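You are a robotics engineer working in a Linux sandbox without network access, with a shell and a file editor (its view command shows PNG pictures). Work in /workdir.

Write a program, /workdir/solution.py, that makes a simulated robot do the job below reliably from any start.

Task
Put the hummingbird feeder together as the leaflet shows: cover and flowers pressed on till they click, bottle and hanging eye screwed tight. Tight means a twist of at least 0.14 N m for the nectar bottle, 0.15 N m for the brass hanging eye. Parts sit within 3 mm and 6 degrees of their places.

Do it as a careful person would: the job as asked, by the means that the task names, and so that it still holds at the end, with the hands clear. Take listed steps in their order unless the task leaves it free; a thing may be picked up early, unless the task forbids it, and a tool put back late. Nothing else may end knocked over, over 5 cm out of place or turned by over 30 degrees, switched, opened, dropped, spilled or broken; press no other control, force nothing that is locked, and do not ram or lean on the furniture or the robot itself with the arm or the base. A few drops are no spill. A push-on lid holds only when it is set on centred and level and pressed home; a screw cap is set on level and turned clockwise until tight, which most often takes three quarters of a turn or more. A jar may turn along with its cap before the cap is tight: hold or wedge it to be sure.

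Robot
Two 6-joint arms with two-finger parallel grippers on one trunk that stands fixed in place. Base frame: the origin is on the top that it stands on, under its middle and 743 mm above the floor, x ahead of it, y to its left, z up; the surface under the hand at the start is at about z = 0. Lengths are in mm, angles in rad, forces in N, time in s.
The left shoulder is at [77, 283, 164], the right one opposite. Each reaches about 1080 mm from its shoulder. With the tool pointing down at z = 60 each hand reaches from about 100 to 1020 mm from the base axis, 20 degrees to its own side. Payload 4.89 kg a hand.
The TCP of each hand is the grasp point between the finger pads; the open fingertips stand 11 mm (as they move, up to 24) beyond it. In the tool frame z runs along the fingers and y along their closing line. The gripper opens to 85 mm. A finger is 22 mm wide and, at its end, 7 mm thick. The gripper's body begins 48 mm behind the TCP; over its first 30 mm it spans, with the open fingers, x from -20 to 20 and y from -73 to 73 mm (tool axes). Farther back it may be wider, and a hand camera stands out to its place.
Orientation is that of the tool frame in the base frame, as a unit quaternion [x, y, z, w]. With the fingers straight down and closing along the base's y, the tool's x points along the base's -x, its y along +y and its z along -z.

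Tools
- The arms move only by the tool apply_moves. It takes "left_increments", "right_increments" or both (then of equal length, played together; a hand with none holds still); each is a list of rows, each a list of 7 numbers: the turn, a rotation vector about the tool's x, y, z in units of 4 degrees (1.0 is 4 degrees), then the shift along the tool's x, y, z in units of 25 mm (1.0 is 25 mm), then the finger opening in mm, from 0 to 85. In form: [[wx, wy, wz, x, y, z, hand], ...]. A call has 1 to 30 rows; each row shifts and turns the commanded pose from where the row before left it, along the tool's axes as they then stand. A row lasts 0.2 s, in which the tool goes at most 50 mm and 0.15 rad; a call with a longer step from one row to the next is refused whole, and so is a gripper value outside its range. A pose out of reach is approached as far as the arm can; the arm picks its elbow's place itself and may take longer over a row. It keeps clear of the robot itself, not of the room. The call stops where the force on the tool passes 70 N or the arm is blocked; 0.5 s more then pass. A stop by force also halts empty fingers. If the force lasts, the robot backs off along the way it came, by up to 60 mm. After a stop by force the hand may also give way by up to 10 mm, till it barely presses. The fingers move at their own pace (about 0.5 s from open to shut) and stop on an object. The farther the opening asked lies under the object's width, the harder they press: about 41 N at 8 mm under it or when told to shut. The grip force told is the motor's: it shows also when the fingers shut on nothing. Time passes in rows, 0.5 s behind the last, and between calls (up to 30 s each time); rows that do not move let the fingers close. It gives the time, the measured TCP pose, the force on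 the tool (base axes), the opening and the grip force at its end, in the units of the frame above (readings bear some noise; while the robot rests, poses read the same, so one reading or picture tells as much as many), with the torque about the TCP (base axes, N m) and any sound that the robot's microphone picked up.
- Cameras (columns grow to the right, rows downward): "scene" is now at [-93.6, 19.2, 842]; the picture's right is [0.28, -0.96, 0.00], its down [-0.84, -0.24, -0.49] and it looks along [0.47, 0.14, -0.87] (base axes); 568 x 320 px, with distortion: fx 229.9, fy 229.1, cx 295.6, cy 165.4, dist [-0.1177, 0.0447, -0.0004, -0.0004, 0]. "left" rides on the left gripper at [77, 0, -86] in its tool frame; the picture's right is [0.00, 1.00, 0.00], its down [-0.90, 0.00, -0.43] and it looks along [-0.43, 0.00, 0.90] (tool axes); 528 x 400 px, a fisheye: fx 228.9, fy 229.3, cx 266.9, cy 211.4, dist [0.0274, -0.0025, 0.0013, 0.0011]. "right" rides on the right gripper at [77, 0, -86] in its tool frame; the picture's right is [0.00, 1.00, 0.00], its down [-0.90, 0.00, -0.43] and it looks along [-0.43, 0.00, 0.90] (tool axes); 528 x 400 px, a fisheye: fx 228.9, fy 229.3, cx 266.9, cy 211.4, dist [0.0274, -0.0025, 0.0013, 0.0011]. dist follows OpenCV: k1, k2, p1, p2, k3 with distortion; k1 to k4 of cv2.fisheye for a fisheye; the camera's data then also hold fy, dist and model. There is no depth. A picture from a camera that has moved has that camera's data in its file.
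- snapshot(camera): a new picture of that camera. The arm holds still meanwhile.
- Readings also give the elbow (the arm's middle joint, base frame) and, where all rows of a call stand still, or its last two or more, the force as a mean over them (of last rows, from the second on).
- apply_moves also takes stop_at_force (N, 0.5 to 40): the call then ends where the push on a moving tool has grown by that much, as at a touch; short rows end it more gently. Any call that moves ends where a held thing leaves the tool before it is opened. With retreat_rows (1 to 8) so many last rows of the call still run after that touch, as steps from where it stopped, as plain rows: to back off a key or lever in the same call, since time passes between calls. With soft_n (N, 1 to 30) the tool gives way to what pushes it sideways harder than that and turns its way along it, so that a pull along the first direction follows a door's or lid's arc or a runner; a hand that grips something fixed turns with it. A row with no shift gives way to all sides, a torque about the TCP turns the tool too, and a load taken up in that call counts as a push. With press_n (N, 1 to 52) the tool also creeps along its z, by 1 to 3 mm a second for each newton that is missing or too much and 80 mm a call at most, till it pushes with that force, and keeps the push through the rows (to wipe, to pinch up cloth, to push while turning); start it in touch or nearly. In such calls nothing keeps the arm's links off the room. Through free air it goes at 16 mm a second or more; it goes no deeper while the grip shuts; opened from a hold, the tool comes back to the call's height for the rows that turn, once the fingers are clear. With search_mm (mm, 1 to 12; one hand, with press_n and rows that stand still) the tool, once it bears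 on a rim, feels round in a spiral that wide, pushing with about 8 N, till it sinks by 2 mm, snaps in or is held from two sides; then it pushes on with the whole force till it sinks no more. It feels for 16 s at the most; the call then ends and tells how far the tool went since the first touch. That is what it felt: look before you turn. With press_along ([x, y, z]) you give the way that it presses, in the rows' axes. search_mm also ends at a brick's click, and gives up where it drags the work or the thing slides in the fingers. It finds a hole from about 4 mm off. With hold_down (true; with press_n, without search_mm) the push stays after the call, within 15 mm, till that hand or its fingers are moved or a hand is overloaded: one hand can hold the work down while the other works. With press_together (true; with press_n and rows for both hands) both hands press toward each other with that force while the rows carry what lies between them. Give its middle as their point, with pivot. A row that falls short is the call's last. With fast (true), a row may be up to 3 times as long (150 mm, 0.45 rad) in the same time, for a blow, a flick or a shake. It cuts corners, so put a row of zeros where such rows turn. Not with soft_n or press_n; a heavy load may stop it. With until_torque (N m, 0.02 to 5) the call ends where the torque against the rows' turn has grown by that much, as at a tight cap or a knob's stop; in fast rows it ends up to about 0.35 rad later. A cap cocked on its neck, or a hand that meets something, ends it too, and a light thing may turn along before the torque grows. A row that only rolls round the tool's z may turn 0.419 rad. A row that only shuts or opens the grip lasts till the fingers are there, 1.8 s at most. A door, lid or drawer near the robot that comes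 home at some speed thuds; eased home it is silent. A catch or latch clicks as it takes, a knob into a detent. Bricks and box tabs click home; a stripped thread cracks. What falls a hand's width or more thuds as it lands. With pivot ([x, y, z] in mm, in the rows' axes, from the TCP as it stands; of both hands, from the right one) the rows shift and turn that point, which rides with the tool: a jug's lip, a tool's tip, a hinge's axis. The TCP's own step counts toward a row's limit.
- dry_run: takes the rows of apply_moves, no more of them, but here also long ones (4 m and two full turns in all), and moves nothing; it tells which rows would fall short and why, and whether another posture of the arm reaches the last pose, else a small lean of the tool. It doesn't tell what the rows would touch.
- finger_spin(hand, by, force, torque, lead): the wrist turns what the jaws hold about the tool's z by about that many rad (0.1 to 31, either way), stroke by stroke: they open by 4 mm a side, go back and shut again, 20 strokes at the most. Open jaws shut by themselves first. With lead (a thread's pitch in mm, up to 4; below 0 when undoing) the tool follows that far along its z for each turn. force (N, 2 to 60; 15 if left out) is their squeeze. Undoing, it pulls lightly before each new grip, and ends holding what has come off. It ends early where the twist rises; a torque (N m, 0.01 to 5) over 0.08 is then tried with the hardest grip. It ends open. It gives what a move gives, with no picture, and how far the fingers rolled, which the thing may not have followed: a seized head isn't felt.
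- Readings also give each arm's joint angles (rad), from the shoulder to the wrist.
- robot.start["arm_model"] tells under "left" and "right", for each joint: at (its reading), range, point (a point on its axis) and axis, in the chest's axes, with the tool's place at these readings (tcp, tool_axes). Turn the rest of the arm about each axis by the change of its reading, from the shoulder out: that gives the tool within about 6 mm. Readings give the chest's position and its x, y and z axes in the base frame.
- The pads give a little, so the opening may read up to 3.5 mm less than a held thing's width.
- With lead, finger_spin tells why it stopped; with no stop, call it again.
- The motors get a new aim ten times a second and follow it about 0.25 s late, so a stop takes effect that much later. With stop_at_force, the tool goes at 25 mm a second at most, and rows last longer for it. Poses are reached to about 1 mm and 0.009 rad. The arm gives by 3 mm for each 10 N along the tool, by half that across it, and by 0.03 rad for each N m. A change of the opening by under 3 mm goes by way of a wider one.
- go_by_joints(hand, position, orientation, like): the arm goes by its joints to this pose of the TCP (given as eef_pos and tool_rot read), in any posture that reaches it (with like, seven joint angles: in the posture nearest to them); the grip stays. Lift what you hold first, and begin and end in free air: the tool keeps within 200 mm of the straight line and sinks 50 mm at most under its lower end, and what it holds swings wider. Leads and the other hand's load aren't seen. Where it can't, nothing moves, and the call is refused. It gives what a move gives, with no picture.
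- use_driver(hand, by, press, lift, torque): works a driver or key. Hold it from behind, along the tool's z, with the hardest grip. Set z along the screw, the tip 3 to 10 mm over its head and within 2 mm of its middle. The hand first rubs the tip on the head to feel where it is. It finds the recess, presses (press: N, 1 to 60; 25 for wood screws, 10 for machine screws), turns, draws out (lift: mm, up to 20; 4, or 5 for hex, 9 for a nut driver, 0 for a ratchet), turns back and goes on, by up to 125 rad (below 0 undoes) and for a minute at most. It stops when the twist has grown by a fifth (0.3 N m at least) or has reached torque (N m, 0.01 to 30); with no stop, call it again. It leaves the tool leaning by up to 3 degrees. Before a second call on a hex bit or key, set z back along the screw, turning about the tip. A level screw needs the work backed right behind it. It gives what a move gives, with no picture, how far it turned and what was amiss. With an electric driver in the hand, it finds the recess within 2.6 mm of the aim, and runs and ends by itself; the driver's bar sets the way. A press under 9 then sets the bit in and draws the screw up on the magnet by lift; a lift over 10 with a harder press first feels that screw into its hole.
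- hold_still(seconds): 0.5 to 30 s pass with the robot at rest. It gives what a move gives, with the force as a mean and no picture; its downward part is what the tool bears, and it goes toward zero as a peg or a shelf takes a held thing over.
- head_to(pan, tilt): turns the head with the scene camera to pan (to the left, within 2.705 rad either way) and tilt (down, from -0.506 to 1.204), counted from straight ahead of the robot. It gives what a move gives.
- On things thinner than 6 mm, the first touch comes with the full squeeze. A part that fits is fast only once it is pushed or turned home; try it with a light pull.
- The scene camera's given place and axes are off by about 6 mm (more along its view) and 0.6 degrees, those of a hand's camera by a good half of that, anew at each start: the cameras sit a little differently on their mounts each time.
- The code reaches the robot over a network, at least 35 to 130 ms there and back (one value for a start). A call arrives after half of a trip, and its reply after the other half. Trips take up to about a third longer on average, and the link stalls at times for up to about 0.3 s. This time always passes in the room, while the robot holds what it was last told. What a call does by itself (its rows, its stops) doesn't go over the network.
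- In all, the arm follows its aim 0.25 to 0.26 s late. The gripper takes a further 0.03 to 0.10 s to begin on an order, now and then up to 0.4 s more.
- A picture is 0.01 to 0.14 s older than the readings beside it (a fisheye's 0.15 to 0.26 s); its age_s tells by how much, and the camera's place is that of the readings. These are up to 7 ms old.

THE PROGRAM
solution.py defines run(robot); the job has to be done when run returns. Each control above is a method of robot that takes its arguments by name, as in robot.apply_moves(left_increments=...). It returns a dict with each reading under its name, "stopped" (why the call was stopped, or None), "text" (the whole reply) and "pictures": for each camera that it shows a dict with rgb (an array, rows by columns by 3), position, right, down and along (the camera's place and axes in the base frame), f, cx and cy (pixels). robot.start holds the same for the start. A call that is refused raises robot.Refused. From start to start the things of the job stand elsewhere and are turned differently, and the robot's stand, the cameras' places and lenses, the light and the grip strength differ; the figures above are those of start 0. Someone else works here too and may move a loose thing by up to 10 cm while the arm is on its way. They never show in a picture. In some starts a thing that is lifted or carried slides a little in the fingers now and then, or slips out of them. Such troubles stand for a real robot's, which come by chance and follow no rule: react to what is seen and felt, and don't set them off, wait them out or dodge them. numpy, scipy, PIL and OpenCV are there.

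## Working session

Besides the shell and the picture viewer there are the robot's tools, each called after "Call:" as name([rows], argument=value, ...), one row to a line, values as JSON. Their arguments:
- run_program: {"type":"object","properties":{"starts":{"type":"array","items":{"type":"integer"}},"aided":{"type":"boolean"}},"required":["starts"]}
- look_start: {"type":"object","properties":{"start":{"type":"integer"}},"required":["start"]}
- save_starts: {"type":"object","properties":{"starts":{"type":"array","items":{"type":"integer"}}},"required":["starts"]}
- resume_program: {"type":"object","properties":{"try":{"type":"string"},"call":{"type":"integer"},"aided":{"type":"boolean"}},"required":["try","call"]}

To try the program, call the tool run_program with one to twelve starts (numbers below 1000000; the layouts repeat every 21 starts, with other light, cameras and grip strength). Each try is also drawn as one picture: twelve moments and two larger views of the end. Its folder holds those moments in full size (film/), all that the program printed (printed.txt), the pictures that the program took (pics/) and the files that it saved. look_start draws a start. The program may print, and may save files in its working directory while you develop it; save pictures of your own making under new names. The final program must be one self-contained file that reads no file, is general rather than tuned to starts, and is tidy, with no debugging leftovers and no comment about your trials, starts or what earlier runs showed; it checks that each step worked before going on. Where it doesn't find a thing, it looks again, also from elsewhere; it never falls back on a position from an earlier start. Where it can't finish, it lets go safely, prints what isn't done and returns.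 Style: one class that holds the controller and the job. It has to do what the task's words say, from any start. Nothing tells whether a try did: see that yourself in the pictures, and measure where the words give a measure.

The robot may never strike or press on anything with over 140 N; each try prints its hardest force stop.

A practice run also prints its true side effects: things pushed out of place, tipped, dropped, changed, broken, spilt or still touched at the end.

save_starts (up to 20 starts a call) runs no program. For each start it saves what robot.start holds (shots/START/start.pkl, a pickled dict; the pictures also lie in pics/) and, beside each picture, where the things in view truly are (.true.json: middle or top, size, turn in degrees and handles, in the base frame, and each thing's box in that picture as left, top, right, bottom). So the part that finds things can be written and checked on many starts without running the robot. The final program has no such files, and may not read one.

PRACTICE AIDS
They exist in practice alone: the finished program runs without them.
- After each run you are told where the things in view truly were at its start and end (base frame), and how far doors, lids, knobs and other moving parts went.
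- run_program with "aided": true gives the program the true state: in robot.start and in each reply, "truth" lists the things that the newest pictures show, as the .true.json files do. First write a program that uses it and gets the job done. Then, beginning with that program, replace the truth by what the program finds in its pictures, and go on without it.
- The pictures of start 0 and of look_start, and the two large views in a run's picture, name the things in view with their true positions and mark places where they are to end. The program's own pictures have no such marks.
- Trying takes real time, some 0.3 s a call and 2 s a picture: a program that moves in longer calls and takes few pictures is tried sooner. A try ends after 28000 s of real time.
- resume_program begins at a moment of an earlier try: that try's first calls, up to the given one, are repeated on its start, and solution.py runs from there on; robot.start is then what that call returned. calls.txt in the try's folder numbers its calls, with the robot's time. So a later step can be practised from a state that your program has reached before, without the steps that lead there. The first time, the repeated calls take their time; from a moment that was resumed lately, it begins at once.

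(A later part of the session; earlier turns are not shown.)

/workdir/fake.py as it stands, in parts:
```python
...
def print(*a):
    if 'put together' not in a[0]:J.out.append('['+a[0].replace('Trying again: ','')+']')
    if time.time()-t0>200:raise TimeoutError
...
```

View /workdir/o.png

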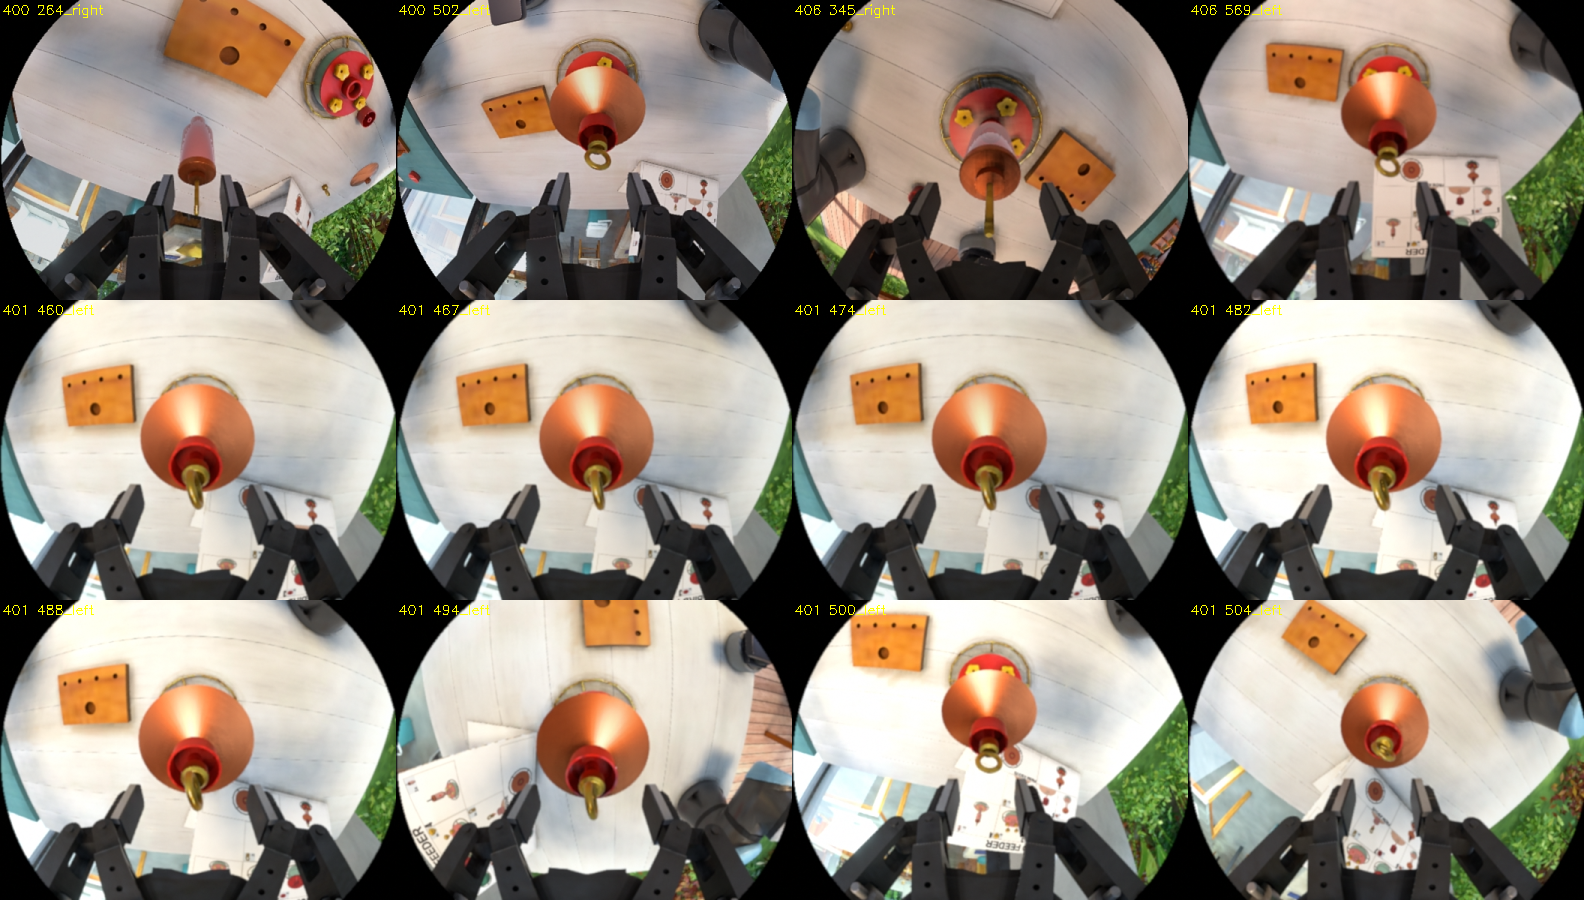

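Call:
run_program(starts=[412,413,414,415,416,417,418,419,420,421,422,423])

```text
start 412: the program ran to its end; ended at 718 s after 431 calls; force stops 0; side effects: none; picture: runs/061_start412/film.png
truly, at the start (base frame, mm): nectar dish middle [331.0, 151.0, 15.0], turned -98.0 degrees; copper rain roof middle [352.0, 649.0, 18.0], turned -150.0 degrees; ant moat cup middle [176.0, 377.0, 14.0], turned 50.0 degrees; feeder cover middle [337.0, 372.0, 14.0], turned 115.0 degrees; feeding flower middle [213.0, -198.0, 10.0], turned 163.0 degrees; feeding flower middle [175.0, 109.0, 10.0], turned -22.0 degrees; feeding flower middle [271.0, -208.0, 10.0], turned 60.0 degrees; feeding flower middle [409.0, -119.0, 10.0], turned 150.0 degrees; nectar bottle middle [165.0, -52.0, 96.0], turned -22.0 degrees; brass hanging eye middle [323.0, 497.0, 23.0], turned 111.0 degrees; drying block middle [305.0, -65.0, 10.0], turned -90.0 degrees
truly, at the end (base frame, mm): nectar dish middle [328.0, 156.0, 15.0], turned -116.0 degrees; copper rain roof middle [328.0, 156.0, 174.0], turned 117.0 degrees; ant moat cup middle [329.0, 156.0, 205.0], turned 24.0 degrees; feeder cover middle [329.0, 156.0, 37.0], turned 63.0 degrees; feeding flower middle [288.0, 177.0, 36.0], turned -178.0 degrees; feeding flower middle [369.0, 135.0, 36.0], turned 79.0 degrees; feeding flower middle [308.0, 115.0, 36.0], turned 152.0 degrees; nectar bottle middle [329.0, 156.0, 130.0], turned 105.0 degrees; brass hanging eye middle [329.0, 156.0, 242.0], turned 94.0 degrees
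The nectar bottle holds against 0.20 N m.
The hanging eye holds against 0.21 N m.
The feeder is put together.

start 413: the program ran to its end; ended at 753 s after 478 calls; force stops 0; side effects: none; picture: runs/061_start413/film.png
truly, at the start (base frame, mm): nectar dish middle [253.0, 121.0, 15.0], turned 44.0 degrees; copper rain roof middle [-108.0, -119.0, 18.0], turned -65.0 degrees; ant moat cup middle [96.0, -238.0, 14.0], turned 167.0 degrees; feeder cover middle [153.0, -80.0, 14.0], turned -43.0 degrees; feeding flower middle [321.0, 361.0, 10.0], turned -142.0 degrees; feeding flower middle [494.0, 334.0, 10.0], turned -127.0 degrees; feeding flower middle [182.0, 250.0, 10.0], turned -121.0 degrees; feeding flower middle [332.0, 4.0, 10.0], turned 106.0 degrees; nectar bottle middle [463.0, 81.0, 96.0], turned 166.0 degrees; brass hanging eye middle [117.0, 21.0, 23.0], turned 53.0 degrees; drying block middle [396.0, 262.0, 10.0], turned 45.0 degrees
truly, at the end (base frame, mm): nectar dish middle [243.0, 125.0, 15.0], turned -16.0 degrees; copper rain roof middle [243.0, 125.0, 174.0], turned -146.0 degrees; ant moat cup middle [243.0, 125.0, 205.0], turned 143.0 degrees; feeder cover middle [242.0, 125.0, 37.0], turned -106.0 degrees; feeding flower middle [286.0, 112.0, 36.0], turned 157.0 degrees; feeding flower middle [230.0, 81.0, 36.0], turned -143.0 degrees; feeding flower middle [255.0, 169.0, 36.0], turned 104.0 degrees; feeding flower middle [198.0, 137.0, 36.0], turned 60.0 degrees; nectar bottle middle [242.0, 125.0, 130.0], turned -90.0 degrees; brass hanging eye middle [242.0, 125.0, 242.0], turned 137.0 degrees
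The nectar bottle holds against 0.24 N m.
Trying again: the fingers did not shut on the ant moat cup
Trying again: the feeder has shifted under the hanging eye
The hanging eye holds against 0.20 N m.
The feeder is put together.

start 414: the program ran to its end; ended at 712 s after 450 calls; force stops 0; side effects: none; picture: runs/061_start414/film.png
truly, at the start (base frame, mm): nectar dish middle [260.0, 30.0, 15.0], turned 142.0 degrees; copper rain roof middle [-163.0, -289.0, 18.0], turned 141.0 degrees; ant moat cup middle [233.0, -179.0, 14.0], turned 33.0 degrees; feeder cover middle [78.0, -121.0, 14.0], turned 45.0 degrees; feeding flower middle [525.0, 138.0, 10.0], turned 14.0 degrees; feeding flower middle [319.0, 206.0, 10.0], turned 98.0 degrees; feeding flower middle [361.0, 251.0, 10.0], turned 118.0 degrees; feeding flower middle [298.0, 274.0, 10.0], turned 75.0 degrees; nectar bottle middle [422.0, -68.0, 96.0], turned 32.0 degrees; brass hanging eye middle [107.0, -11.0, 23.0], turned 148.0 degrees; drying block middle [407.0, 189.0, 10.0], turned 44.0 degrees
truly, at the end (base frame, mm): nectar dish middle [255.0, 34.0, 15.0], turned 121.0 degrees; copper rain roof middle [255.0, 34.0, 174.0], turned 82.0 degrees; ant moat cup middle [256.0, 34.0, 205.0], turned 63.0 degrees; feeder cover middle [255.0, 34.0, 37.0], turned 31.0 degrees; feeding flower middle [279.0, -6.0, 36.0], turned -44.0 degrees; feeding flower middle [231.0, 73.0, 36.0], turned 40.0 degrees; feeding flower middle [294.0, 58.0, 36.0], turned 60.0 degrees; feeding flower middle [216.0, 10.0, 36.0], turned 46.0 degrees; nectar bottle middle [255.0, 34.0, 130.0], turned -176.0 degrees; brass hanging eye middle [255.0, 34.0, 242.0], turned 170.0 degrees
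The nectar bottle holds against 0.23 N m.
Trying again: the hanging eye is not home yet
A snap joint has sprung open. Pressing it home again.
The hanging eye holds against 0.24 N m.
The feeder is put together.

start 415: the program ran to its end; ended at 803 s after 486 calls; force stops 0; side effects: none; picture: runs/061_start415/film.png
truly, at the start (base frame, mm): nectar dish middle [271.0, 154.0, 15.0], turned 94.0 degrees; copper rain roof middle [242.0, 495.0, 18.0], turned 87.0 degrees; ant moat cup middle [473.0, 290.0, 14.0], turned 101.0 degrees; feeder cover middle [305.0, 340.0, 14.0], turned -90.0 degrees; feeding flower middle [434.0, 163.0, 10.0], turned 140.0 degrees; feeding flower middle [258.0, -159.0, 12.0], turned 134.0 degrees; feeding flower middle [434.0, 110.0, 10.0], turned -39.0 degrees; feeding flower middle [170.0, -74.0, 10.0], turned 26.0 degrees; nectar bottle middle [456.0, -64.0, 96.0], turned 101.0 degrees; brass hanging eye middle [126.0, 260.0, 23.0], turned -140.0 degrees; leaflet middle [657.0, 361.0, 133.0], turned -86.0 degrees; drying block middle [335.0, -59.0, 10.0], turned -96.0 degrees
truly, at the end (base frame, mm): nectar dish middle [268.0, 156.0, 15.0], turned 83.0 degrees; copper rain roof middle [268.0, 155.0, 174.0], turned 28.0 degrees; ant moat cup middle [268.0, 155.0, 205.0], turned 91.0 degrees; feeder cover middle [268.0, 155.0, 37.0], turned -96.0 degrees; feeding flower middle [314.0, 150.0, 36.0], turned 134.0 degrees; feeding flower middle [223.0, 161.0, 36.0], turned 139.0 degrees; feeding flower middle [273.0, 201.0, 36.0], turned -31.0 degrees; feeding flower middle [263.0, 110.0, 36.0], turned 19.0 degrees; nectar bottle middle [268.0, 155.0, 130.0], turned -98.0 degrees; brass hanging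 eye middle [269.0, 155.0, 242.0], turned -1.0 degrees
The nectar bottle holds against 0.22 N m.
The hanging eye holds against 0.22 N m.
The feeder is put together.

start 416: the program ran to its end; ended at 745 s after 437 calls; force stops 0; side effects: none; picture: runs/061_start416/film.png
truly, at the start (base frame, mm): nectar dish middle [302.0, 158.0, 15.0], turned 87.0 degrees; copper rain roof middle [210.0, 519.0, 18.0], turned 4.0 degrees; ant moat cup middle [122.0, 187.0, 14.0], turned 113.0 degrees; feeder cover middle [305.0, 341.0, 14.0], turned 84.0 degrees; feeding flower middle [323.0, -192.0, 10.0], turned 43.0 degrees; feeding flower middle [420.0, -23.0, 10.0], turned -159.0 degrees; feeding flower middle [202.0, -183.0, 10.0], turned -62.0 degrees; feeding flower middle [205.0, -63.0, 10.0], turned -54.0 degrees; nectar bottle middle [454.0, 169.0, 96.0], turned 53.0 degrees; brass hanging eye middle [329.0, 480.0, 23.0], turned -139.0 degrees; leaflet middle [587.0, 459.0, 133.0], turned -96.0 degrees; drying block middle [305.0, -65.0, 10.0], turned -90.0 degrees
truly, at the end (base frame, mm): nectar dish middle [300.0, 154.0, 15.0], turned 75.0 degrees; copper rain roof middle [299.0, 154.0, 174.0], turned -71.0 degrees; ant moat cup middle [300.0, 154.0, 205.0], turned 85.0 degrees; feeder cover middle [300.0, 154.0, 37.0], turned 75.0 degrees; feeding flower middle [255.0, 166.0, 36.0], turned 73.0 degrees; feeding flower middle [344.0, 142.0, 36.0], turned 49.0 degrees; feeding flower middle [288.0, 110.0, 36.0], turned -53.0 degrees; nectar bottle middle [300.0, 154.0, 130.0], turned -149.0 degrees; brass hanging eye middle [300.0, 154.0, 242.0], turned -85.0 degrees
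The nectar bottle holds against 0.21 N m.
Trying again: the fingers did not shut on the ant moat cup
The hanging eye holds against 0.21 N m.
The feeder is put together.

start 417: the program ran to its end; ended at 659 s after 414 calls; force stops 0; side effects: none; picture: runs/061_start417/film.png
truly, at the start (base frame, mm): nectar dish middle [239.0, 29.0, 15.0], turned 41.0 degrees; copper rain roof middle [-82.0, -186.0, 18.0], turned -23.0 degrees; ant moat cup middle [292.0, -239.0, 14.0], turned -138.0 degrees; feeder cover middle [95.0, -106.0, 14.0], turned 43.0 degrees; feeding flower middle [385.0, 304.0, 10.0], turned 35.0 degrees; feeding flower middle [503.0, 103.0, 10.0], turned -86.0 degrees; feeding flower middle [273.0, 235.0, 10.0], turned 158.0 degrees; feeding flower middle [400.0, 65.0, 10.0], turned -73.0 degrees; nectar bottle middle [584.0, 211.0, 96.0], turned -131.0 degrees; brass hanging eye middle [97.0, 138.0, 23.0], turned -139.0 degrees; drying block middle [396.0, 204.0, 10.0], turned 46.0 degrees
truly, at the end (base frame, mm): nectar dish middle [244.0, 27.0, 15.0], turned 32.0 degrees; copper rain roof middle [245.0, 26.0, 174.0], turned -40.0 degrees; ant moat cup middle [245.0, 26.0, 205.0], turned -108.0 degrees; feeder cover middle [244.0, 27.0, 37.0], turned 32.0 degrees; feeding flower middle [269.0, -12.0, 36.0], turned -23.0 degrees; feeding flower middle [219.0, 66.0, 36.0], turned -53.0 degrees; feeding flower middle [283.0, 51.0, 36.0], turned 146.0 degrees; feeding flower middle [205.0, 2.0, 36.0], turned -70.0 degrees; nectar bottle middle [244.0, 27.0, 130.0], turned 22.0 degrees; brass hanging eye middle [244.0, 27.0, 242.0], turned -12.0 degrees
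The nectar bottle holds against 0.22 N m.
Trying again: the fingers did not shut on the rain roof
The hanging eye holds against 0.20 N m.
The feeder is put together.

start 418: the program ran to its end; ended at 786 s after 487 calls; force stops 0; side effects: none; picture: runs/061_start418/film.png
truly, at the start (base frame, mm): nectar dish middle [317.0, 170.0, 15.0], turned -89.0 degrees; copper rain roof middle [267.0, 649.0, 18.0], turned -145.0 degrees; ant moat cup middle [160.0, 346.0, 14.0], turned -108.0 degrees; feeder cover middle [302.0, 395.0, 14.0], turned 100.0 degrees; feeding flower middle [191.0, 145.0, 10.0], turned -157.0 degrees; feeding flower middle [406.0, -102.0, 10.0], turned 111.0 degrees; feeding flower middle [253.0, -214.0, 10.0], turned -2.0 degrees; feeding flower middle [403.0, 22.0, 10.0], turned -81.0 degrees; nectar bottle middle [159.0, -49.0, 96.0], turned 163.0 degrees; brass hanging eye middle [444.0, 445.0, 23.0], turned -30.0 degrees; leaflet middle [663.0, 373.0, 133.0], turned -95.0 degrees; drying block middle [305.0, -65.0, 10.0], turned -90.0 degrees
truly, at the end (base frame, mm): nectar dish middle [311.0, 166.0, 15.0], turned -109.0 degrees; copper rain roof middle [311.0, 166.0, 174.0], turned 101.0 degrees; ant moat cup middle [311.0, 166.0, 205.0], turned -148.0 degrees; feeder cover middle [312.0, 166.0, 37.0], turned 70.0 degrees; feeding flower middle [355.0, 150.0, 36.0], turned 169.0 degrees; feeding flower middle [296.0, 123.0, 36.0], turned 52.0 degrees; feeding flower middle [268.0, 182.0, 36.0], turned 24.0 degrees; nectar bottle middle [312.0, 166.0, 130.0], turned -67.0 degrees; brass hanging eye middle [312.0, 167.0, 242.0], turned 84.0 degrees
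The nectar bottle holds against 0.22 N m.
The hanging eye holds against 0.26 N m.
The feeder is put together.

start 419: the program ran to its end; ended at 733 s after 443 calls; force stops 0; side effects: none; picture: runs/061_start419/film.png
truly, at the start (base frame, mm): nectar dish middle [318.0, 149.0, 15.0], turned -100.0 degrees; copper rain roof middle [279.0, 582.0, 18.0], turned -77.0 degrees; ant moat cup middle [389.0, 306.0, 14.0], turned -155.0 degrees; feeder cover middle [113.0, 261.0, 14.0], turned 87.0 degrees; feeding flower middle [173.0, 96.0, 10.0], turned -49.0 degrees; feeding flower middle [457.0, 171.0, 10.0], turned 23.0 degrees; feeding flower middle [164.0, -46.0, 10.0], turned -107.0 degrees; feeding flower middle [426.0, -56.0, 10.0], turned -13.0 degrees; nectar bottle middle [182.0, -161.0, 96.0], turned 108.0 degrees; brass hanging eye middle [483.0, 305.0, 23.0], turned -36.0 degrees; leaflet middle [631.0, 373.0, 133.0], turned -89.0 degrees; drying block middle [305.0, -65.0, 10.0], turned -90.0 degrees
truly, at the end (base frame, mm): nectar dish middle [318.0, 146.0, 15.0], turned -108.0 degrees; copper rain roof middle [318.0, 145.0, 174.0], turned -175.0 degrees; ant moat cup middle [318.0, 146.0, 205.0], turned -129.0 degrees; feeder cover middle [318.0, 146.0, 37.0], turned 73.0 degrees; feeding flower middle [305.0, 102.0, 36.0], turned -66.0 degrees; feeding flower middle [275.0, 160.0, 36.0], turned -11.0 degrees; feeding flower middle [362.0, 132.0, 36.0], turned -109.0 degrees; feeding flower middle [332.0, 190.0, 36.0], turned 1.0 degrees; nectar bottle middle [318.0, 146.0, 130.0], turned -85.0 degrees; brass hanging eye middle [319.0, 146.0, 242.0], turned -10.0 degrees
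Trying again: the fingers did not shut on the feeding flower
The nectar bottle holds against 0.20 N m.
The hanging eye holds against 0.21 N m.
The feeder is put together.

start 420: the program ran to its end; ended at 753 s after 466 calls; force stops 0; side effects: none; picture: runs/061_start420/film.png
truly, at the start (base frame, mm): nectar dish middle [300.0, 100.0, 15.0], turned -178.0 degrees; copper rain roof middle [276.0, 480.0, 18.0], turned -10.0 degrees; ant moat cup middle [151.0, 200.0, 14.0], turned -59.0 degrees; feeder cover middle [296.0, 287.0, 14.0], turned -81.0 degrees; feeding flower middle [166.0, 84.0, 10.0], turned 171.0 degrees; feeding flower middle [379.0, -200.0, 10.0], turned -152.0 degrees; feeding flower middle [211.0, -217.0, 10.0], turned 135.0 degrees; feeding flower middle [172.0, 0.0, 10.0], turned 2.0 degrees; nectar bottle middle [524.0, -2.0, 96.0], turned 149.0 degrees; brass hanging eye middle [452.0, 306.0, 23.0], turned 78.0 degrees; leaflet middle [613.0, 370.0, 133.0], turned -98.0 degrees; drying block middle [305.0, -115.0, 10.0], turned -90.0 degrees
truly, at the end (base frame, mm): nectar dish middle [296.0, 99.0, 15.0], turned 154.0 degrees; copper rain roof middle [297.0, 99.0, 174.0], turned -24.0 degrees; ant moat cup middle [297.0, 100.0, 205.0], turned -90.0 degrees; feeder cover middle [297.0, 99.0, 37.0], turned -117.0 degrees; feeding flower middle [276.0, 58.0, 36.0], turned 129.0 degrees; feeding flower middle [338.0, 78.0, 36.0], turned -137.0 degrees; feeding flower middle [256.0, 120.0, 36.0], turned 138.0 degrees; feeding flower middle [318.0, 140.0, 36.0], turned -24.0 degrees; nectar bottle middle [297.0, 99.0, 130.0], turned -74.0 degrees; brass hanging eye middle [296.0, 99.0, 242.0], turned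 172.0 degrees
The nectar bottle holds against 0.21 N m.
The hanging eye holds against 0.21 N m.
The feeder is put together.

start 421: the program ran to its end; ended at 793 s after 478 calls; force stops 0; side effects: none; picture: runs/061_start421/film.png
truly, at the start (base frame, mm): nectar dish middle [218.0, 139.0, 15.0], turned 179.0 degrees; copper rain roof middle [308.0, 609.0, 18.0], turned 80.0 degrees; ant moat cup middle [212.0, 277.0, 14.0], turned 3.0 degrees; feeder cover middle [306.0, 410.0, 14.0], turned -47.0 degrees; feeding flower middle [445.0, 243.0, 10.0], turned -92.0 degrees; feeding flower middle [186.0, -133.0, 10.0], turned 70.0 degrees; feeding flower middle [382.0, 113.0, 10.0], turned 125.0 degrees; feeding flower middle [376.0, -5.0, 12.0], turned 78.0 degrees; nectar bottle middle [459.0, -40.0, 96.0], turned 5.0 degrees; brass hanging eye middle [447.0, 461.0, 23.0], turned 96.0 degrees; leaflet middle [633.0, 449.0, 133.0], turned -108.0 degrees; drying block middle [297.0, -69.0, 10.0], turned -82.0 degrees
truly, at the end (base frame, mm): nectar dish middle [219.0, 151.0, 15.0], turned 151.0 degrees; copper rain roof middle [220.0, 150.0, 174.0], turned -39.0 degrees; ant moat cup middle [220.0, 150.0, 205.0], turned -7.0 degrees; feeder cover middle [220.0, 150.0, 37.0], turned -119.0 degrees; feeding flower middle [260.0, 128.0, 36.0], turned -121.0 degrees; feeding flower middle [180.0, 172.0, 36.0], turned 55.0 degrees; feeding flower middle [198.0, 110.0, 36.0], turned 111.0 degrees; feeding flower middle [242.0, 191.0, 36.0], turned 104.0 degrees; nectar bottle middle [220.0, 150.0, 130.0], turned 164.0 degrees; brass hanging eye middle [220.0, 151.0, 242.0], turned 71.0 degrees
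The nectar bottle holds against 0.20 N m.
The hanging eye holds against 0.21 N m.
The feeder is put together.

start 422: the program ran to its end; ended at 695 s after 424 calls; force stops 0; side effects: none; picture: runs/061_start422/film.png
truly, at the start (base frame, mm): nectar dish middle [359.0, 152.0, 15.0], turned -81.0 degrees; copper rain roof middle [367.0, 554.0, 18.0], turned -164.0 degrees; ant moat cup middle [190.0, 421.0, 14.0], turned -55.0 degrees; feeder cover middle [305.0, 340.0, 14.0], turned -90.0 degrees; feeding flower middle [200.0, 157.0, 10.0], turned -130.0 degrees; feeding flower middle [402.0, -126.0, 10.0], turned 47.0 degrees; feeding flower middle [195.0, -129.0, 10.0], turned 12.0 degrees; feeding flower middle [267.0, -180.0, 10.0], turned -69.0 degrees; nectar bottle middle [497.0, -6.0, 96.0], turned -38.0 degrees; brass hanging eye middle [444.0, 291.0, 23.0], turned 80.0 degrees; leaflet middle [629.0, 366.0, 133.0], turned -105.0 degrees; drying block middle [305.0, -65.0, 10.0], turned -90.0 degrees
truly, at the end (base frame, mm): nectar dish middle [358.0, 151.0, 15.0], turned -93.0 degrees; copper rain roof middle [358.0, 152.0, 174.0], turned 112.0 degrees; ant moat cup middle [358.0, 152.0, 205.0], turned -79.0 degrees; feeder cover middle [359.0, 151.0, 37.0], turned -93.0 degrees; feeding flower middle [313.0, 153.0, 36.0], turned 59.0 degrees; feeding flower middle [404.0, 149.0, 36.0], turned 25.0 degrees; feeding flower middle [356.0, 105.0, 36.0], turned -86.0 degrees; nectar bottle middle [359.0, 151.0, 130.0], turned 124.0 degrees; brass hanging eye middle [359.0, 151.0, 242.0], turned -93.0 degrees
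The nectar bottle holds against 0.24 N m.
The hanging eye holds against 0.21 N m.
The feeder is put together.

start 423: the program ran to its end; ended at 785 s after 478 calls; force stops 0; side effects: none; picture: runs/061_start423/film.png
truly, at the start (base frame, mm): nectar dish middle [330.0, 32.0, 15.0], turned 3.0 degrees; copper rain roof middle [299.0, 528.0, 18.0], turned -56.0 degrees; ant moat cup middle [247.0, 348.0, 14.0], turned -88.0 degrees; feeder cover middle [136.0, 231.0, 14.0], turned -84.0 degrees; feeding flower middle [372.0, 163.0, 10.0], turned 178.0 degrees; feeding flower middle [176.0, 45.0, 10.0], turned 141.0 degrees; feeding flower middle [152.0, 106.0, 10.0], turned -40.0 degrees; feeding flower middle [148.0, -35.0, 10.0], turned -62.0 degrees; nectar bottle middle [221.0, -193.0, 96.0], turned 52.0 degrees; brass hanging eye middle [389.0, 242.0, 23.0], turned -149.0 degrees; leaflet middle [611.0, 308.0, 133.0], turned -97.0 degrees; drying block middle [308.0, -186.0, 10.0], turned -113.0 degrees
truly, at the end (base frame, mm): nectar dish middle [311.0, 32.0, 15.0], turned -60.0 degrees; copper rain roof middle [311.0, 33.0, 174.0], turned 152.0 degrees; ant moat cup middle [311.0, 33.0, 205.0], turned -154.0 degrees; feeder cover middle [311.0, 33.0, 37.0], turned -150.0 degrees; feeding flower middle [288.0, 72.0, 36.0], turned 119.0 degrees; feeding flower middle [350.0, 56.0, 36.0], turned 54.0 degrees; feeding flower middle [334.0, -7.0, 36.0], turned -130.0 degrees; feeding flower middle [271.0, 10.0, 36.0], turned -166.0 degrees; nectar bottle middle [311.0, 33.0, 130.0], turned 175.0 degrees; brass hanging eye middle [311.0, 32.0, 242.0], turned -61.0 degrees
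Trying again: the fingers did not shut on the feeder cover
Trying again: the feeding flower is not home yet
The nectar bottle holds against 0.21 N m.
Trying again: the feeder has shifted under the hanging eye
The hanging eye holds against 0.22 N m.
The feeder is put together.
```

```bash
cd /workdir
python3 - <<'E'
import glob,re
for run in sorted(glob.glob('runs/05[579]_*')):
    L=open(run+'/log.txt').read().split('FEEL eye')[-1].split('\n')
    roll=None;tot=0;out=[];first=None
    for l in L:
        m=re.search(r' (tw|wb) (\S+) roll(\S+) ',l)
        f=re.search(r'feeder True .* moved([\d.]+)',l)
        if f:out.append('m'+f[1])
        if 'pop' in l:out.append('POP')
        if not m:continue
        r=float(m[3])
        if m[1]=='tw':
            a=float(m[2])
            if a>.07:
                d=(a-2.75-r);tot+=d;out.append(f'{d:.1f}'+('S' if 'stop' in l else ''))
            elif a>0 and first is None:first=tot
    print(run[5:],f'{first:.1f}',' '.join(out))
E
sed -n '/FEEL eye/,$p' runs/059_start339/log.txt | cut -c1-130 | sed 's/ r[0-9]* c/ c/' | head -60
```

```text
055_start214 25.4 4.0 1.5 m1.0 3.1 m0.2 3.1 m0.3 3.1 m0.3 3.1 m0.3 3.1 m0.2 3.1 m0.2 1.2S m1.9 m0.6
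055_start215 25.5 4.0 1.3 m0.4 3.1 m0.1 3.1 m0.9 3.1 m0.5 3.1 m1.0 3.1 m0.1 3.1 m0.6 1.3S m1.7 m1.2
055_start235 25.4 4.0 1.2 m0.2 3.1 m0.2 3.1 m0.2 3.1 m0.4 3.1 m0.5 3.2 m0.2 3.1 m0.2 1.3S m0.4 m1.1
055_start236 25.4 4.0 1.4 m1.3 3.1 m0.7 3.1 m1.1 3.1 m0.7 3.2 m0.4 3.1 m0.2 3.1 m0.5 1.2S m0.8 m0.7
055_start257 25.7 4.0 1.3 m3.3 3.1 m4.6 3.1 m0.4 3.1 m0.8 3.1 m2.3 3.1 m0.3 3.2 m0.7 1.6S m2.1 m0.5
055_start278 25.5 4.0 1.3 m1.4 3.1 m1.2 3.1 m0.4 3.1 m0.1 3.1 m0.3 3.1 m1.1 3.2 m0.7 1.3S m3.1 m0.8
057_start300 30.5 4.0 1.3 m0.5 3.1 m0.5 3.1 m0.1 3.1 m0.0 3.1 m0.2 3.1 m1.9 3.1 m0.8 3.1 m0.2 3.1 m0.8 m0.5
057_start301 25.5 4.0 1.3 m1.5 3.1 m0.2 3.1 m1.5 3.2 m0.9 3.1 m0.5 3.1 m2.5 3.1 m0.7 1.3S m0.9 m0.7
057_start302 25.5 4.0 1.2 m0.6 3.1 m0.3 3.1 m0.1 3.2 m0.3 3.1 m0.5 3.1 m0.2 3.1 m0.3 1.4S m1.1 m0.5
057_start303 25.4 4.0 1.4 m0.9 3.1 m0.2 3.1 m0.2 3.1 m0.3 3.1 m0.4 3.1 m0.5 3.1 m0.5 1.2S m2.5 m0.9
057_start304 25.3 POP m1.0 m0.2 m0.7 2.3 m0.6 3.1 m0.2 3.1 m0.3 3.1 m0.8 3.1 m0.5 3.2 m0.1 3.1 m0.3 3.1 m0.4 1.0S m1.7 m0.3
057_start305 25.6 4.0 1.2 m1.5 3.1 m0.3 3.1 m0.5 3.1 m3.5 3.1 m0.7 3.1 m0.2 3.2 m0.3 1.5S m3.1 m0.8
057_start306 25.5 4.0 1.3 m0.3 3.1 m0.6 3.1 m0.1 3.1 m0.2 3.1 m0.2 3.1 m0.0 3.1 m0.4 1.4S m3.6 m0.6
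057_start307 25.7 4.0 1.3 m5.1 3.1 m0.8 3.1 m0.6 3.1 m0.4 3.1 m1.9 3.1 m1.8 3.1 m0.6 1.5S m0.8 m0.6
057_start308 25.5 4.0 1.5 m2.1 3.1 m0.2 3.1 m0.2 3.1 m0.7 3.1 m0.7 3.1 m0.1 3.1 m0.6 1.2S m0.8 m0.8
057_start309 25.4 4.0 1.3 m1.6 3.1 m0.9 3.1 m0.4 3.1 m0.5 3.1 m0.4 3.1 m0.4 3.1 m0.5 1.2S m0.5 m0.7
057_start310 25.7 4.0 1.2 m6.1 3.1 m0.8 3.1 m0.5 3.1 m0.2 3.1 m0.4 3.1 m0.4 3.1 m0.3 1.7S m1.5 m0.6
057_start311 25.8 4.0 1.3 m2.0 3.1 m1.4 3.1 m1.0 3.1 m0.4 3.1 m1.7 3.2 m1.5 3.1 m0.8 1.5S m1.5 m0.5
059_start319 25.4 4.0 1.3 m0.5 3.1 m0.6 3.1 m0.2 3.1 m0.3 3.1 m0.6 3.1 m0.3 3.1 m0.3 1.2S m0.6 m0.5
059_start339 25.7 4.0 1.3 m2.4 3.1 m1.6 3.1 m0.6 3.1 m4.9 3.1 m0.2 3.1 m0.7 3.1 m0.3 1.5S m0.5 m1.2
059_start340 25.6 4.0 1.3 m2.5 3.1 m0.1 3.1 m0.1 3.2 m1.2 3.1 m0.6 3.1 m0.1 3.1 m0.3 1.5S m1.2 m1.0
059_start341 25.6 4.0 1.4 m0.6 3.1 m0.2 3.1 m0.2 3.1 m0.6 3.1 m0.4 3.1 m0.2 3.1 m0.1 1.3S m3.4 m0.2
059_start343 25.6 4.0 1.5 m1.5 3.1 m0.6 3.1 m0.4 3.1 m1.1 3.1 m1.2 3.1 m0.9 3.1 m0.3 1.2S m1.6 m1.5
059_start344 25.6 4.0 1.4 m0.1 3.1 m0.2 3.1 m0.2 3.2 m0.2 3.1 m0.3 3.1 m1.1 3.1 m0.1 1.3S m4.9 m1.4
059_start345 25.5 4.0 1.5 m0.9 3.1 m0.2 3.1 m0.4 3.1 m0.3 3.1 m0.2 3.1 m0.5 3.1 m0.5 1.2S m0.7 m0.6
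059_start347 25.5 4.0 1.4 m1.5 3.1 m0.4 3.1 m0.4 3.1 m0.3 3.1 m0.2 3.1 m0.5 3.1 m0.4 1.3S m0.3 m0.2
059_start350 25.5 4.0 1.3 m2.6 3.1 m0.3 3.1 m0.6 3.1 m0.1 3.1 m0.6 3.1 m0.1 3.1 m1.0 1.4S m1.6 m1.9
059_start354 30.6 4.0 1.4 m0.8 3.1 m0.3 3.1 m0.7 3.1 m0.5 3.1 m1.4 3.1 m0.4 3.1 m3.4 3.1 m0.7 3.1 m0.5 0.4S m0.2
059_start356 25.6 4.0 1.3 m0.9 3.1 m0.5 3.1 m1.0 3.1 m0.9 3.1 m3.2 3.1 m0.4 3.1 m1.0 1.5S m0.4 m1.1
059_start361 30.5 4.0 1.3 m0.7 3.2 m0.1 3.1 m0.1 3.1 m0.6 3.1 m0.2 3.1 m0.6 3.1 m0.9 3.1 m0.4 3.1 m0.5 0.2S m0.1
614s c388 p62 FEEL eye (332.5 31.7 219.5)
619s c392 p62   low f2.5 (334.8 31.7 226.7) stop (0.3 -0.6 -0.7)
625s c397 p62   low f2.5 (332.2 31.9 228.0) stop (-0.6 0.1 0.7)
631s c402 p62   low f2.5 (333.7 30.8 224.8) stop (-1.3 0.6 -0.6)
638s c403 p62   tw 5.32 roll-1.41 T-0.01 (333.6 31.1 223.9) (-1.2 1.9 2.4) 
640s c404 p62   tw 1.34 roll-2.75 T0.01 (333.4 31.1 223.7) (-0.3 0.5 0.1) 
641s c405 p62   tw 0.00 roll-2.75 T0.01 (333.5 30.9 223.7) (-0.5 0.8 4.4)
647s c409 p63  feeder True (334.3 29.4) moved2.4 err(0.3 -2.6 -0.6) t0 dyaw1 rod(333.9 30.1)
650s c411 p63   wb w6 roll0.39 (334.3 30.1 223.5) (-0.2 0.1 -0.1) T0.04
656s c412 p63   tw 3.14 roll-2.75 T0.02 (334.4 29.9 224.4) (0.9 0.2 0.3) 
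661s c416 p64  feeder True (335.4 30.6) moved1.6 err(0.4 -1.4 -0.6) t0 dyaw3 rod(334.9 31.3)
664s c418 p64   wb w6 roll0.39 (335.2 31.4 224.4) (-0.2 1.0 0.0) T0.03
669s c419 p64   tw 3.14 roll-2.75 T0.03 (336.9 30.7 224.5) (-1.5 -0.3 0.8) 
674s c423 p65  feeder True (335.1 30.2) moved0.6 err(0.1 -1.8 -0.6) t0 dyaw2 rod(334.6 30.8)
677s c425 p65   wb w6 roll0.38 (334.8 31.5 223.8) (0.6 -0.6 0.7) T0.02
682s c426 p65   tw 3.13 roll-2.75 T0.02 (334.1 29.6 224.3) (2.1 -0.6 0.1) 
688s c430 p66  feeder True (338.0 26.3) moved4.9 err(-0.0 -1.7 -0.6) t0 dyaw7 rod(337.5 26.8)
690s c432 p66   wb w6 roll0.40 (337.3 26.4 224.5) (0.6 -1.3 -0.2) T0.02
696s c433 p66   tw 3.15 roll-2.75 T0.02 (338.2 27.1 223.4) (0.2 0.0 0.6) 
701s c437 p67  feeder True (338.2 26.3) moved0.2 err(0.2 -1.7 -0.6) t0 dyaw7 rod(337.7 26.8)
704s c439 p67   wb w6 roll0.39 (338.2 26.2 223.4) (-1.2 0.4 0.2) T0.05
709s c440 p67   tw 3.14 roll-2.76 T0.03 (338.4 26.5 222.5) (2.5 -0.5 0.1) 
714s c444 p68  feeder True (338.9 26.2) moved0.7 err(-0.1 -0.8 -0.6) t0 dyaw8 rod(338.5 26.7)
717s c446 p68   wb w6 roll0.39 (339.0 26.6 221.4) (-0.1 -0.1 0.1) T0.01
723s c447 p68   tw 3.14 roll-2.75 T0.04 (338.8 25.9 222.3) (0.6 -2.1 -0.1) 
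728s c451 p69  feeder True (339.1 26.1) moved0.3 err(0.1 -0.9 -0.6) t0 dyaw9 rod(338.8 26.5)
731s c453 p69   wb w6 roll0.39 (338.5 26.4 221.5) (1.7 -0.9 0.1) T0.01
734s c454 p69   tw 3.14 roll-1.12 T0.05 (338.5 27.1 221.6) (-0.6 0.0 0.0) stop
739s c458 p70  feeder True (339.0 25.6) moved0.5 err(-1.0 -1.4 -0.6) t0 dyaw9 rod(338.9 26.2)
744s c461 p70   wb w6.1 roll2.28 (338.7 26.5 221.1) (1.2 2.1 0.6) T0.00
744s c462 p70   tw 0.06 roll2.23 T0.12 (338.8 26.9 221.1) (0.2 -0.2 5.6)
746s c463 p70   tw 0.06 roll2.17 T0.07 (338.9 25.9 221.0) (1.8 1.0 2.7)
747s c464 p70   tw 0.06 roll2.11 T0.12 (339.2 25.8 221.0) (0.0 -0.2 2.7)
748s c465 p70   tw 0.06 roll2.05 T0.12 (339.3 26.2 220.9) (0.7 -1.5 7.3)
749s c466 p70   tw 0.06 roll1.99 T0.20 (339.3 26.1 220.9) (0.1 0.2 5.8)
750s c467 p70   tw 0.06 roll1.93 T0.19 (339.2 26.0 220.9) (0.5 1.1 3.8)
751s c468 p70   tw 0.06 roll1.87 T0.17 (339.5 26.1 220.9) (0.8 0.7 3.6)
752s c469 p70   tw 0.06 roll1.81 T0.23 (339.4 26.2 220.8) (0.2 0.4 4.4)
The hanging eye holds against 0.21 N m.
759s c474 p71  feeder True (340.1 24.9) moved1.2 err(0.1 -1.1 -0.6) t0 dyaw1 rod(339.8 25.0)
759s c474 p71 INSPECT eye True -0.2 err(-0.9 0.5 -1.1) t0 dyaw-11 [('dish', -15.0), ('cover', -105.0)]
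The feeder is put together.
```

```bash
cd /workdir && sed -n '/GRIP eye/,$p' runs/057_start304/log.txt | cut -c1-130 | sed 's/ r[0-9]* c/ c/' | head -22; for r in 060_start405 061_start414; do echo $r; tail -135 runs/$r/calls.txt | head -75 | awk '{printf "%s%.1f ", substr($4,1,1), $2-p; p=$2}'; echo; done; grep -n "eye" src/b_parts.py; grep -n "PITCH\|TIGHT" src/b_parts.py
```

```text
574s c313 p62 GRIP eye right w5.9 lean0 roll-1.0 (0.2 0.0 12.6)
587s c317 p63  held eye shift (0.2 -0.0 0.2) deg (0.0 0.0 0.1) err(-0.4 -0.8 -1.7) t0 dyaw0
587s c317 p63  feeder True (332.8 186.9) moved1.1 err(-0.2 -0.1 -0.6) t0 dyaw0 rod(333.3 187.6)
589s c318 p63 FEEL eye (333.3 187.6 219.5)
595s c322 p63   low f2.5 (337.2 188.1 225.9) stop (0.6 -0.7 1.2)
600s c327 p63 HEARD ['pop']
600s c327 p63   low f2.5 (333.3 187.0 222.8) stop (0.4 -0.8 -2.6)
609s c331 p64  feeder True (333.7 186.5) moved1.0 err(-0.3 -0.5 -0.6) t0 dyaw1 rod(334.1 186.9)
609s c331 p64 INSPECT eye True 3.6 err(0.2 0.2 -1.3) t0 dyaw1 [('dish', -91.0), ('cover', 179.0)]
Trying again: the hanging eye is not home yet
A snap joint has sprung open. Pressing it home again.
612s c333 p65  feeder True (333.9 186.6) moved0.2 err(-0.1 -0.4 -0.6) t0 dyaw0 rod(333.8 186.9)
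624s c338 p65 HEARD ['snap']
627s c340 p65 NOTE poke right 4 False
634s c344 p66  feeder True (334.2 185.9) moved0.7 err(0.2 -1.1 -0.6) t0 dyaw1 rod(334.2 186.4)
642s c348 p66 GRIP eye right w6.0 lean0 roll-0.4 (-0.5 0.0 13.1)
646s c349 p66   tw 2.32 roll-2.75 T0.02 (334.2 186.5 222.6) (-1.5 -2.8 2.6) 
648s c350 p66   tw 0.00 roll-2.75 T-0.02 (333.7 185.8 222.4) (-0.4 0.2 4.7)
654s c354 p67  feeder True (333.8 186.4) moved0.6 err(-0.2 -0.6 -0.6) t0 dyaw1 rod(334.0 186.8)
656s c356 p67   wb w6 roll0.39 (334.2 186.0 223.0) (0.5 0.1 -0.4) T-0.01
662s c357 p67   tw 3.14 roll-2.75 T0.02 (333.7 186.8 222.7) (-0.6 0.6 0.2) 
667s c361 p68  feeder True (334.0 186.3) moved0.2 err(-0.0 -0.7 -0.6) t0 dyaw0 rod(334.1 186.7)
060_start405
a550.9 a2.0 a0.9 a1.6 a2.1 d0.2 a6.3 s0.1 a1.8 a1.5 a1.0 a0.9 a2.7 a0.9 a1.0 a1.0 a0.9 a1.5 a1.0 a0.9 a1.0 a1.8 a1.1 a0.9 a1.0 a1.0 a2.5 a2.2 a2.1 d0.1 a4.0 s0.1 d0.3 a4.3 s0.1 a1.6 d0.2 a2.3 a3.8 a0.9 a4.5 a0.9 a2.2 a1.1 a0.8 d0.1 a5.2 s0.1 a3.1 a1.0 a2.0 a0.9 a1.9 a3.8 a1.1 a2.4 a1.0 a2.5 s0.0 a1.1 a1.6 a5.8 a1.8 a1.1 a2.4 s0.0 a1.5 a5.4 a1.8 a1.2 a2.3 s0.1 a1.1 a1.6 a5.4 
061_start414
a477.4 s0.0 a2.0 a1.5 a4.0 a2.7 a3.4 a1.9 a2.2 d0.1 a1.9 s0.1 d0.3 a3.9 s0.1 a1.1 d0.1 a3.8 d0.0 s0.0 d0.4 a3.0 a1.7 a1.8 a2.1 d0.1 a6.4 s0.0 a1.8 a1.5 a1.1 a1.0 a2.1 a0.9 a1.0 a2.2 a2.2 a2.1 d0.1 a3.7 s0.1 d0.2 a4.8 s0.0 a1.7 d0.1 a6.1 a3.8 a0.9 a3.5 a1.0 a2.1 a1.0 a0.8 d0.1 a6.5 s0.1 a3.2 a1.9 a1.0 a1.8 a4.1 a1.2 a2.3 a1.0 a2.4 s0.0 a1.1 a1.4 a5.3 a1.8 a0.9 a2.4 s0.0 a1.7 
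51:    "eye": dict(blob=("brass", 10, 10), creases=[(10.8, 0), (11, 11.3)], tubes=[(*RING, 2.5)],
57:ORDER = ("cover", "flower", "flower", "flower", "flower", "bottle", "roof", "cup", "eye")
60:         "cup": "ant moat cup", "eye": "hanging eye", "dish": "nectar dish"}
63:         "roof": [(28.5, 5.5, 26)], "cup": [(22, 11, 48), (20, 8, 47)], "eye": [(29.5, 11.5, 6), (4.5, 5, 22)]}
64:TWIST_GRIPS = {"bottle": (137, 3.7, 24), "eye": GRIPS["eye"][0]}
68:        "cup": (226, 6, 1.0, 191.5), "eye": (226, 2.4, 0.9, 219.5)}
69:PITCH, TIGHT = {"bottle": 3.0, "eye": 1.0}, 0.2
110:    if kind == "eye":
111:        beads = RING[0][::2, None] + 2.7 * np.vstack([np.eye(3), -np.eye(3)])
69:PITCH, TIGHT = {"bottle": 3.0, "eye": 1.0}, 0.2
```

```bash
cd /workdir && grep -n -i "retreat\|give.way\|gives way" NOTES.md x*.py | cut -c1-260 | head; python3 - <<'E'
import glob,re,numpy as np
for kind in ('eye','bottle'):
  print(kind)
  for run in sorted(glob.glob('runs/05[579]_*')):
    L=open(run+'/log.txt').read().split('FEEL '+kind)[1].split('\n');out=[]
    for l in L[1:]:
        m=re.search(r'low f2.5 \(\S+ \S+ (\S+)\) (stop)? \(\S+ \S+ (\S+)\)',l)
        if 'pop' in l:out.append('POP');continue
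        if not m:
            m=re.search(r'tw .*? \(\S+ \S+ (\S+)\)',l)
            if m:out.append('tw'+m[1])
            break
        out.append(f'{m[1]}{"s" if m[2] else ""}/{m[3]}')
    print(' ',run[14:],' '.join(out))
E
```

```text
eye
  214 226.7s/-0.2 223.6s/-2.9 tw222.9
  215 226.0s/0.7 224.6s/-1.2 225.9s/-0.1 225.9s/0.4 225.9s/0.4 222.8s/0.2 tw221.9
  235 226.3s/-0.4 223.1s/-0.6 tw222.4
  236 226.6s/0.1 223.5s/-0.8 tw222.7
  257 226.1s/0.3 225.8s/0.6 225.9s/0.6 226.2s/0.2 226.0s/-0.5 226.0s/0.6 226.1s/0.7 225.9s/0.2 226.0s/-0.6 226.0s/0.2 226.0s/-0.1 226.1s/1.0 224.9s/-0.5
  278 226.8s/1.1 223.6s/-0.1 tw223.1
  300 225.4s/0.3 223.5s/0.3 tw223.5
  301 229.0s/0.7 228.5s/0.2 229.0s/-0.4 229.1s/0.7 228.8s/-0.6 229.1s/0.0 229.0s/0.7 226.1s/-0.2 tw225.3
  302 227.9s/-0.1 227.6s/0.2 224.7s/-0.4 tw224.2
  303 226.4s/0.5 226.1s/0.8 223.5s/-0.2 tw223.0
  304 225.9s/1.2 POP 222.8s/-2.6
  305 226.1s/0.7 226.0s/1.5 223.4s/-0.3 tw222.5
  306 226.9s/1.0 223.6s/-1.4 tw223.0
  307 226.8s/0.4 224.1s/-1.0 tw223.2
  308 225.7s/-0.1 222.9s/-2.8 tw222.0
  309 226.3s/0.0 223.3s/0.1 tw222.7
  310 226.1s/0.1 223.0s/-1.2 tw223.0
  311 226.9s/0.0 223.7s/-1.5 tw223.5
  319 226.6s/0.1 223.5s/-0.9 tw222.7
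  339 226.7s/-0.7 228.0s/0.7 224.8s/-0.6 tw223.9
  340 226.3s/-0.2 223.5s/0.0 tw223.1
  341 227.0s/0.8 223.7s/-0.5 tw223.1
  343 225.7s/0.2 222.9s/-0.6 tw222.1
  344 225.9s/-0.6 223.0s/-1.9 tw222.3
  345 225.7s/0.2 222.7s/-3.2 tw222.0
  347 226.0s/-0.3 224.9s/-0.9 226.0s/0.6 225.7s/1.0 225.6s/-0.4 226.2s/0.8 223.0s/0.4 tw222.3
  350 225.7s/0.3 222.5s/-0.2 tw222.0
  354 227.0s/0.6 225.0s/0.6 tw225.0
  356 226.5s/0.5 223.5s/-0.2 tw222.8
  361 225.5s/0.1 223.4s/1.0 tw223.5
bottle
  214 50.0s/-1.5 43.1/-2.3
  215 41.1/-0.3
  235 40.7s/-3.5
  236 41.5s/-3.3
  257 41.1/-1.8
  278 42.4/-1.4
  300 41.0/-0.6
  301 41.8/-1.4
  302 41.5/-2.3
  303 41.0/-1.6
  304 40.6s/-0.1
  305 40.6s/-3.5
  306 50.5s/-2.5 42.0/-1.9
  307 50.9s/-1.2 51.0s/0.0 51.0s/-0.9 50.8s/0.3 50.9s/-1.2 50.8s/-0.1 50.8s/-1.4 51.0s/-2.5 50.7s/0.5 50.9s/-0.9 50.9s/-0.9 50.9s/-1.1
  308 41.2/-2.3
  309 41.0/-1.2
  310 41.4/-2.5
  311 41.1/-1.5
  319 50.7s/-0.9 40.9s/-2.3 POP
  339 50.0s/-1.3 50.0s/-0.8 40.2s/-4.0
  340 40.2s/-2.1
  341 41.1/-2.9
  343 41.3/-1.5
  344 41.5/-2.2
  345 51.6s/-1.8 43.1s/-3.7
  347 40.3s/-1.9
  350 50.2s/0.3 41.5/-1.8
  354 40.7s/-4.3
  356 41.7/-1.2
  361 40.3/-1.1
```

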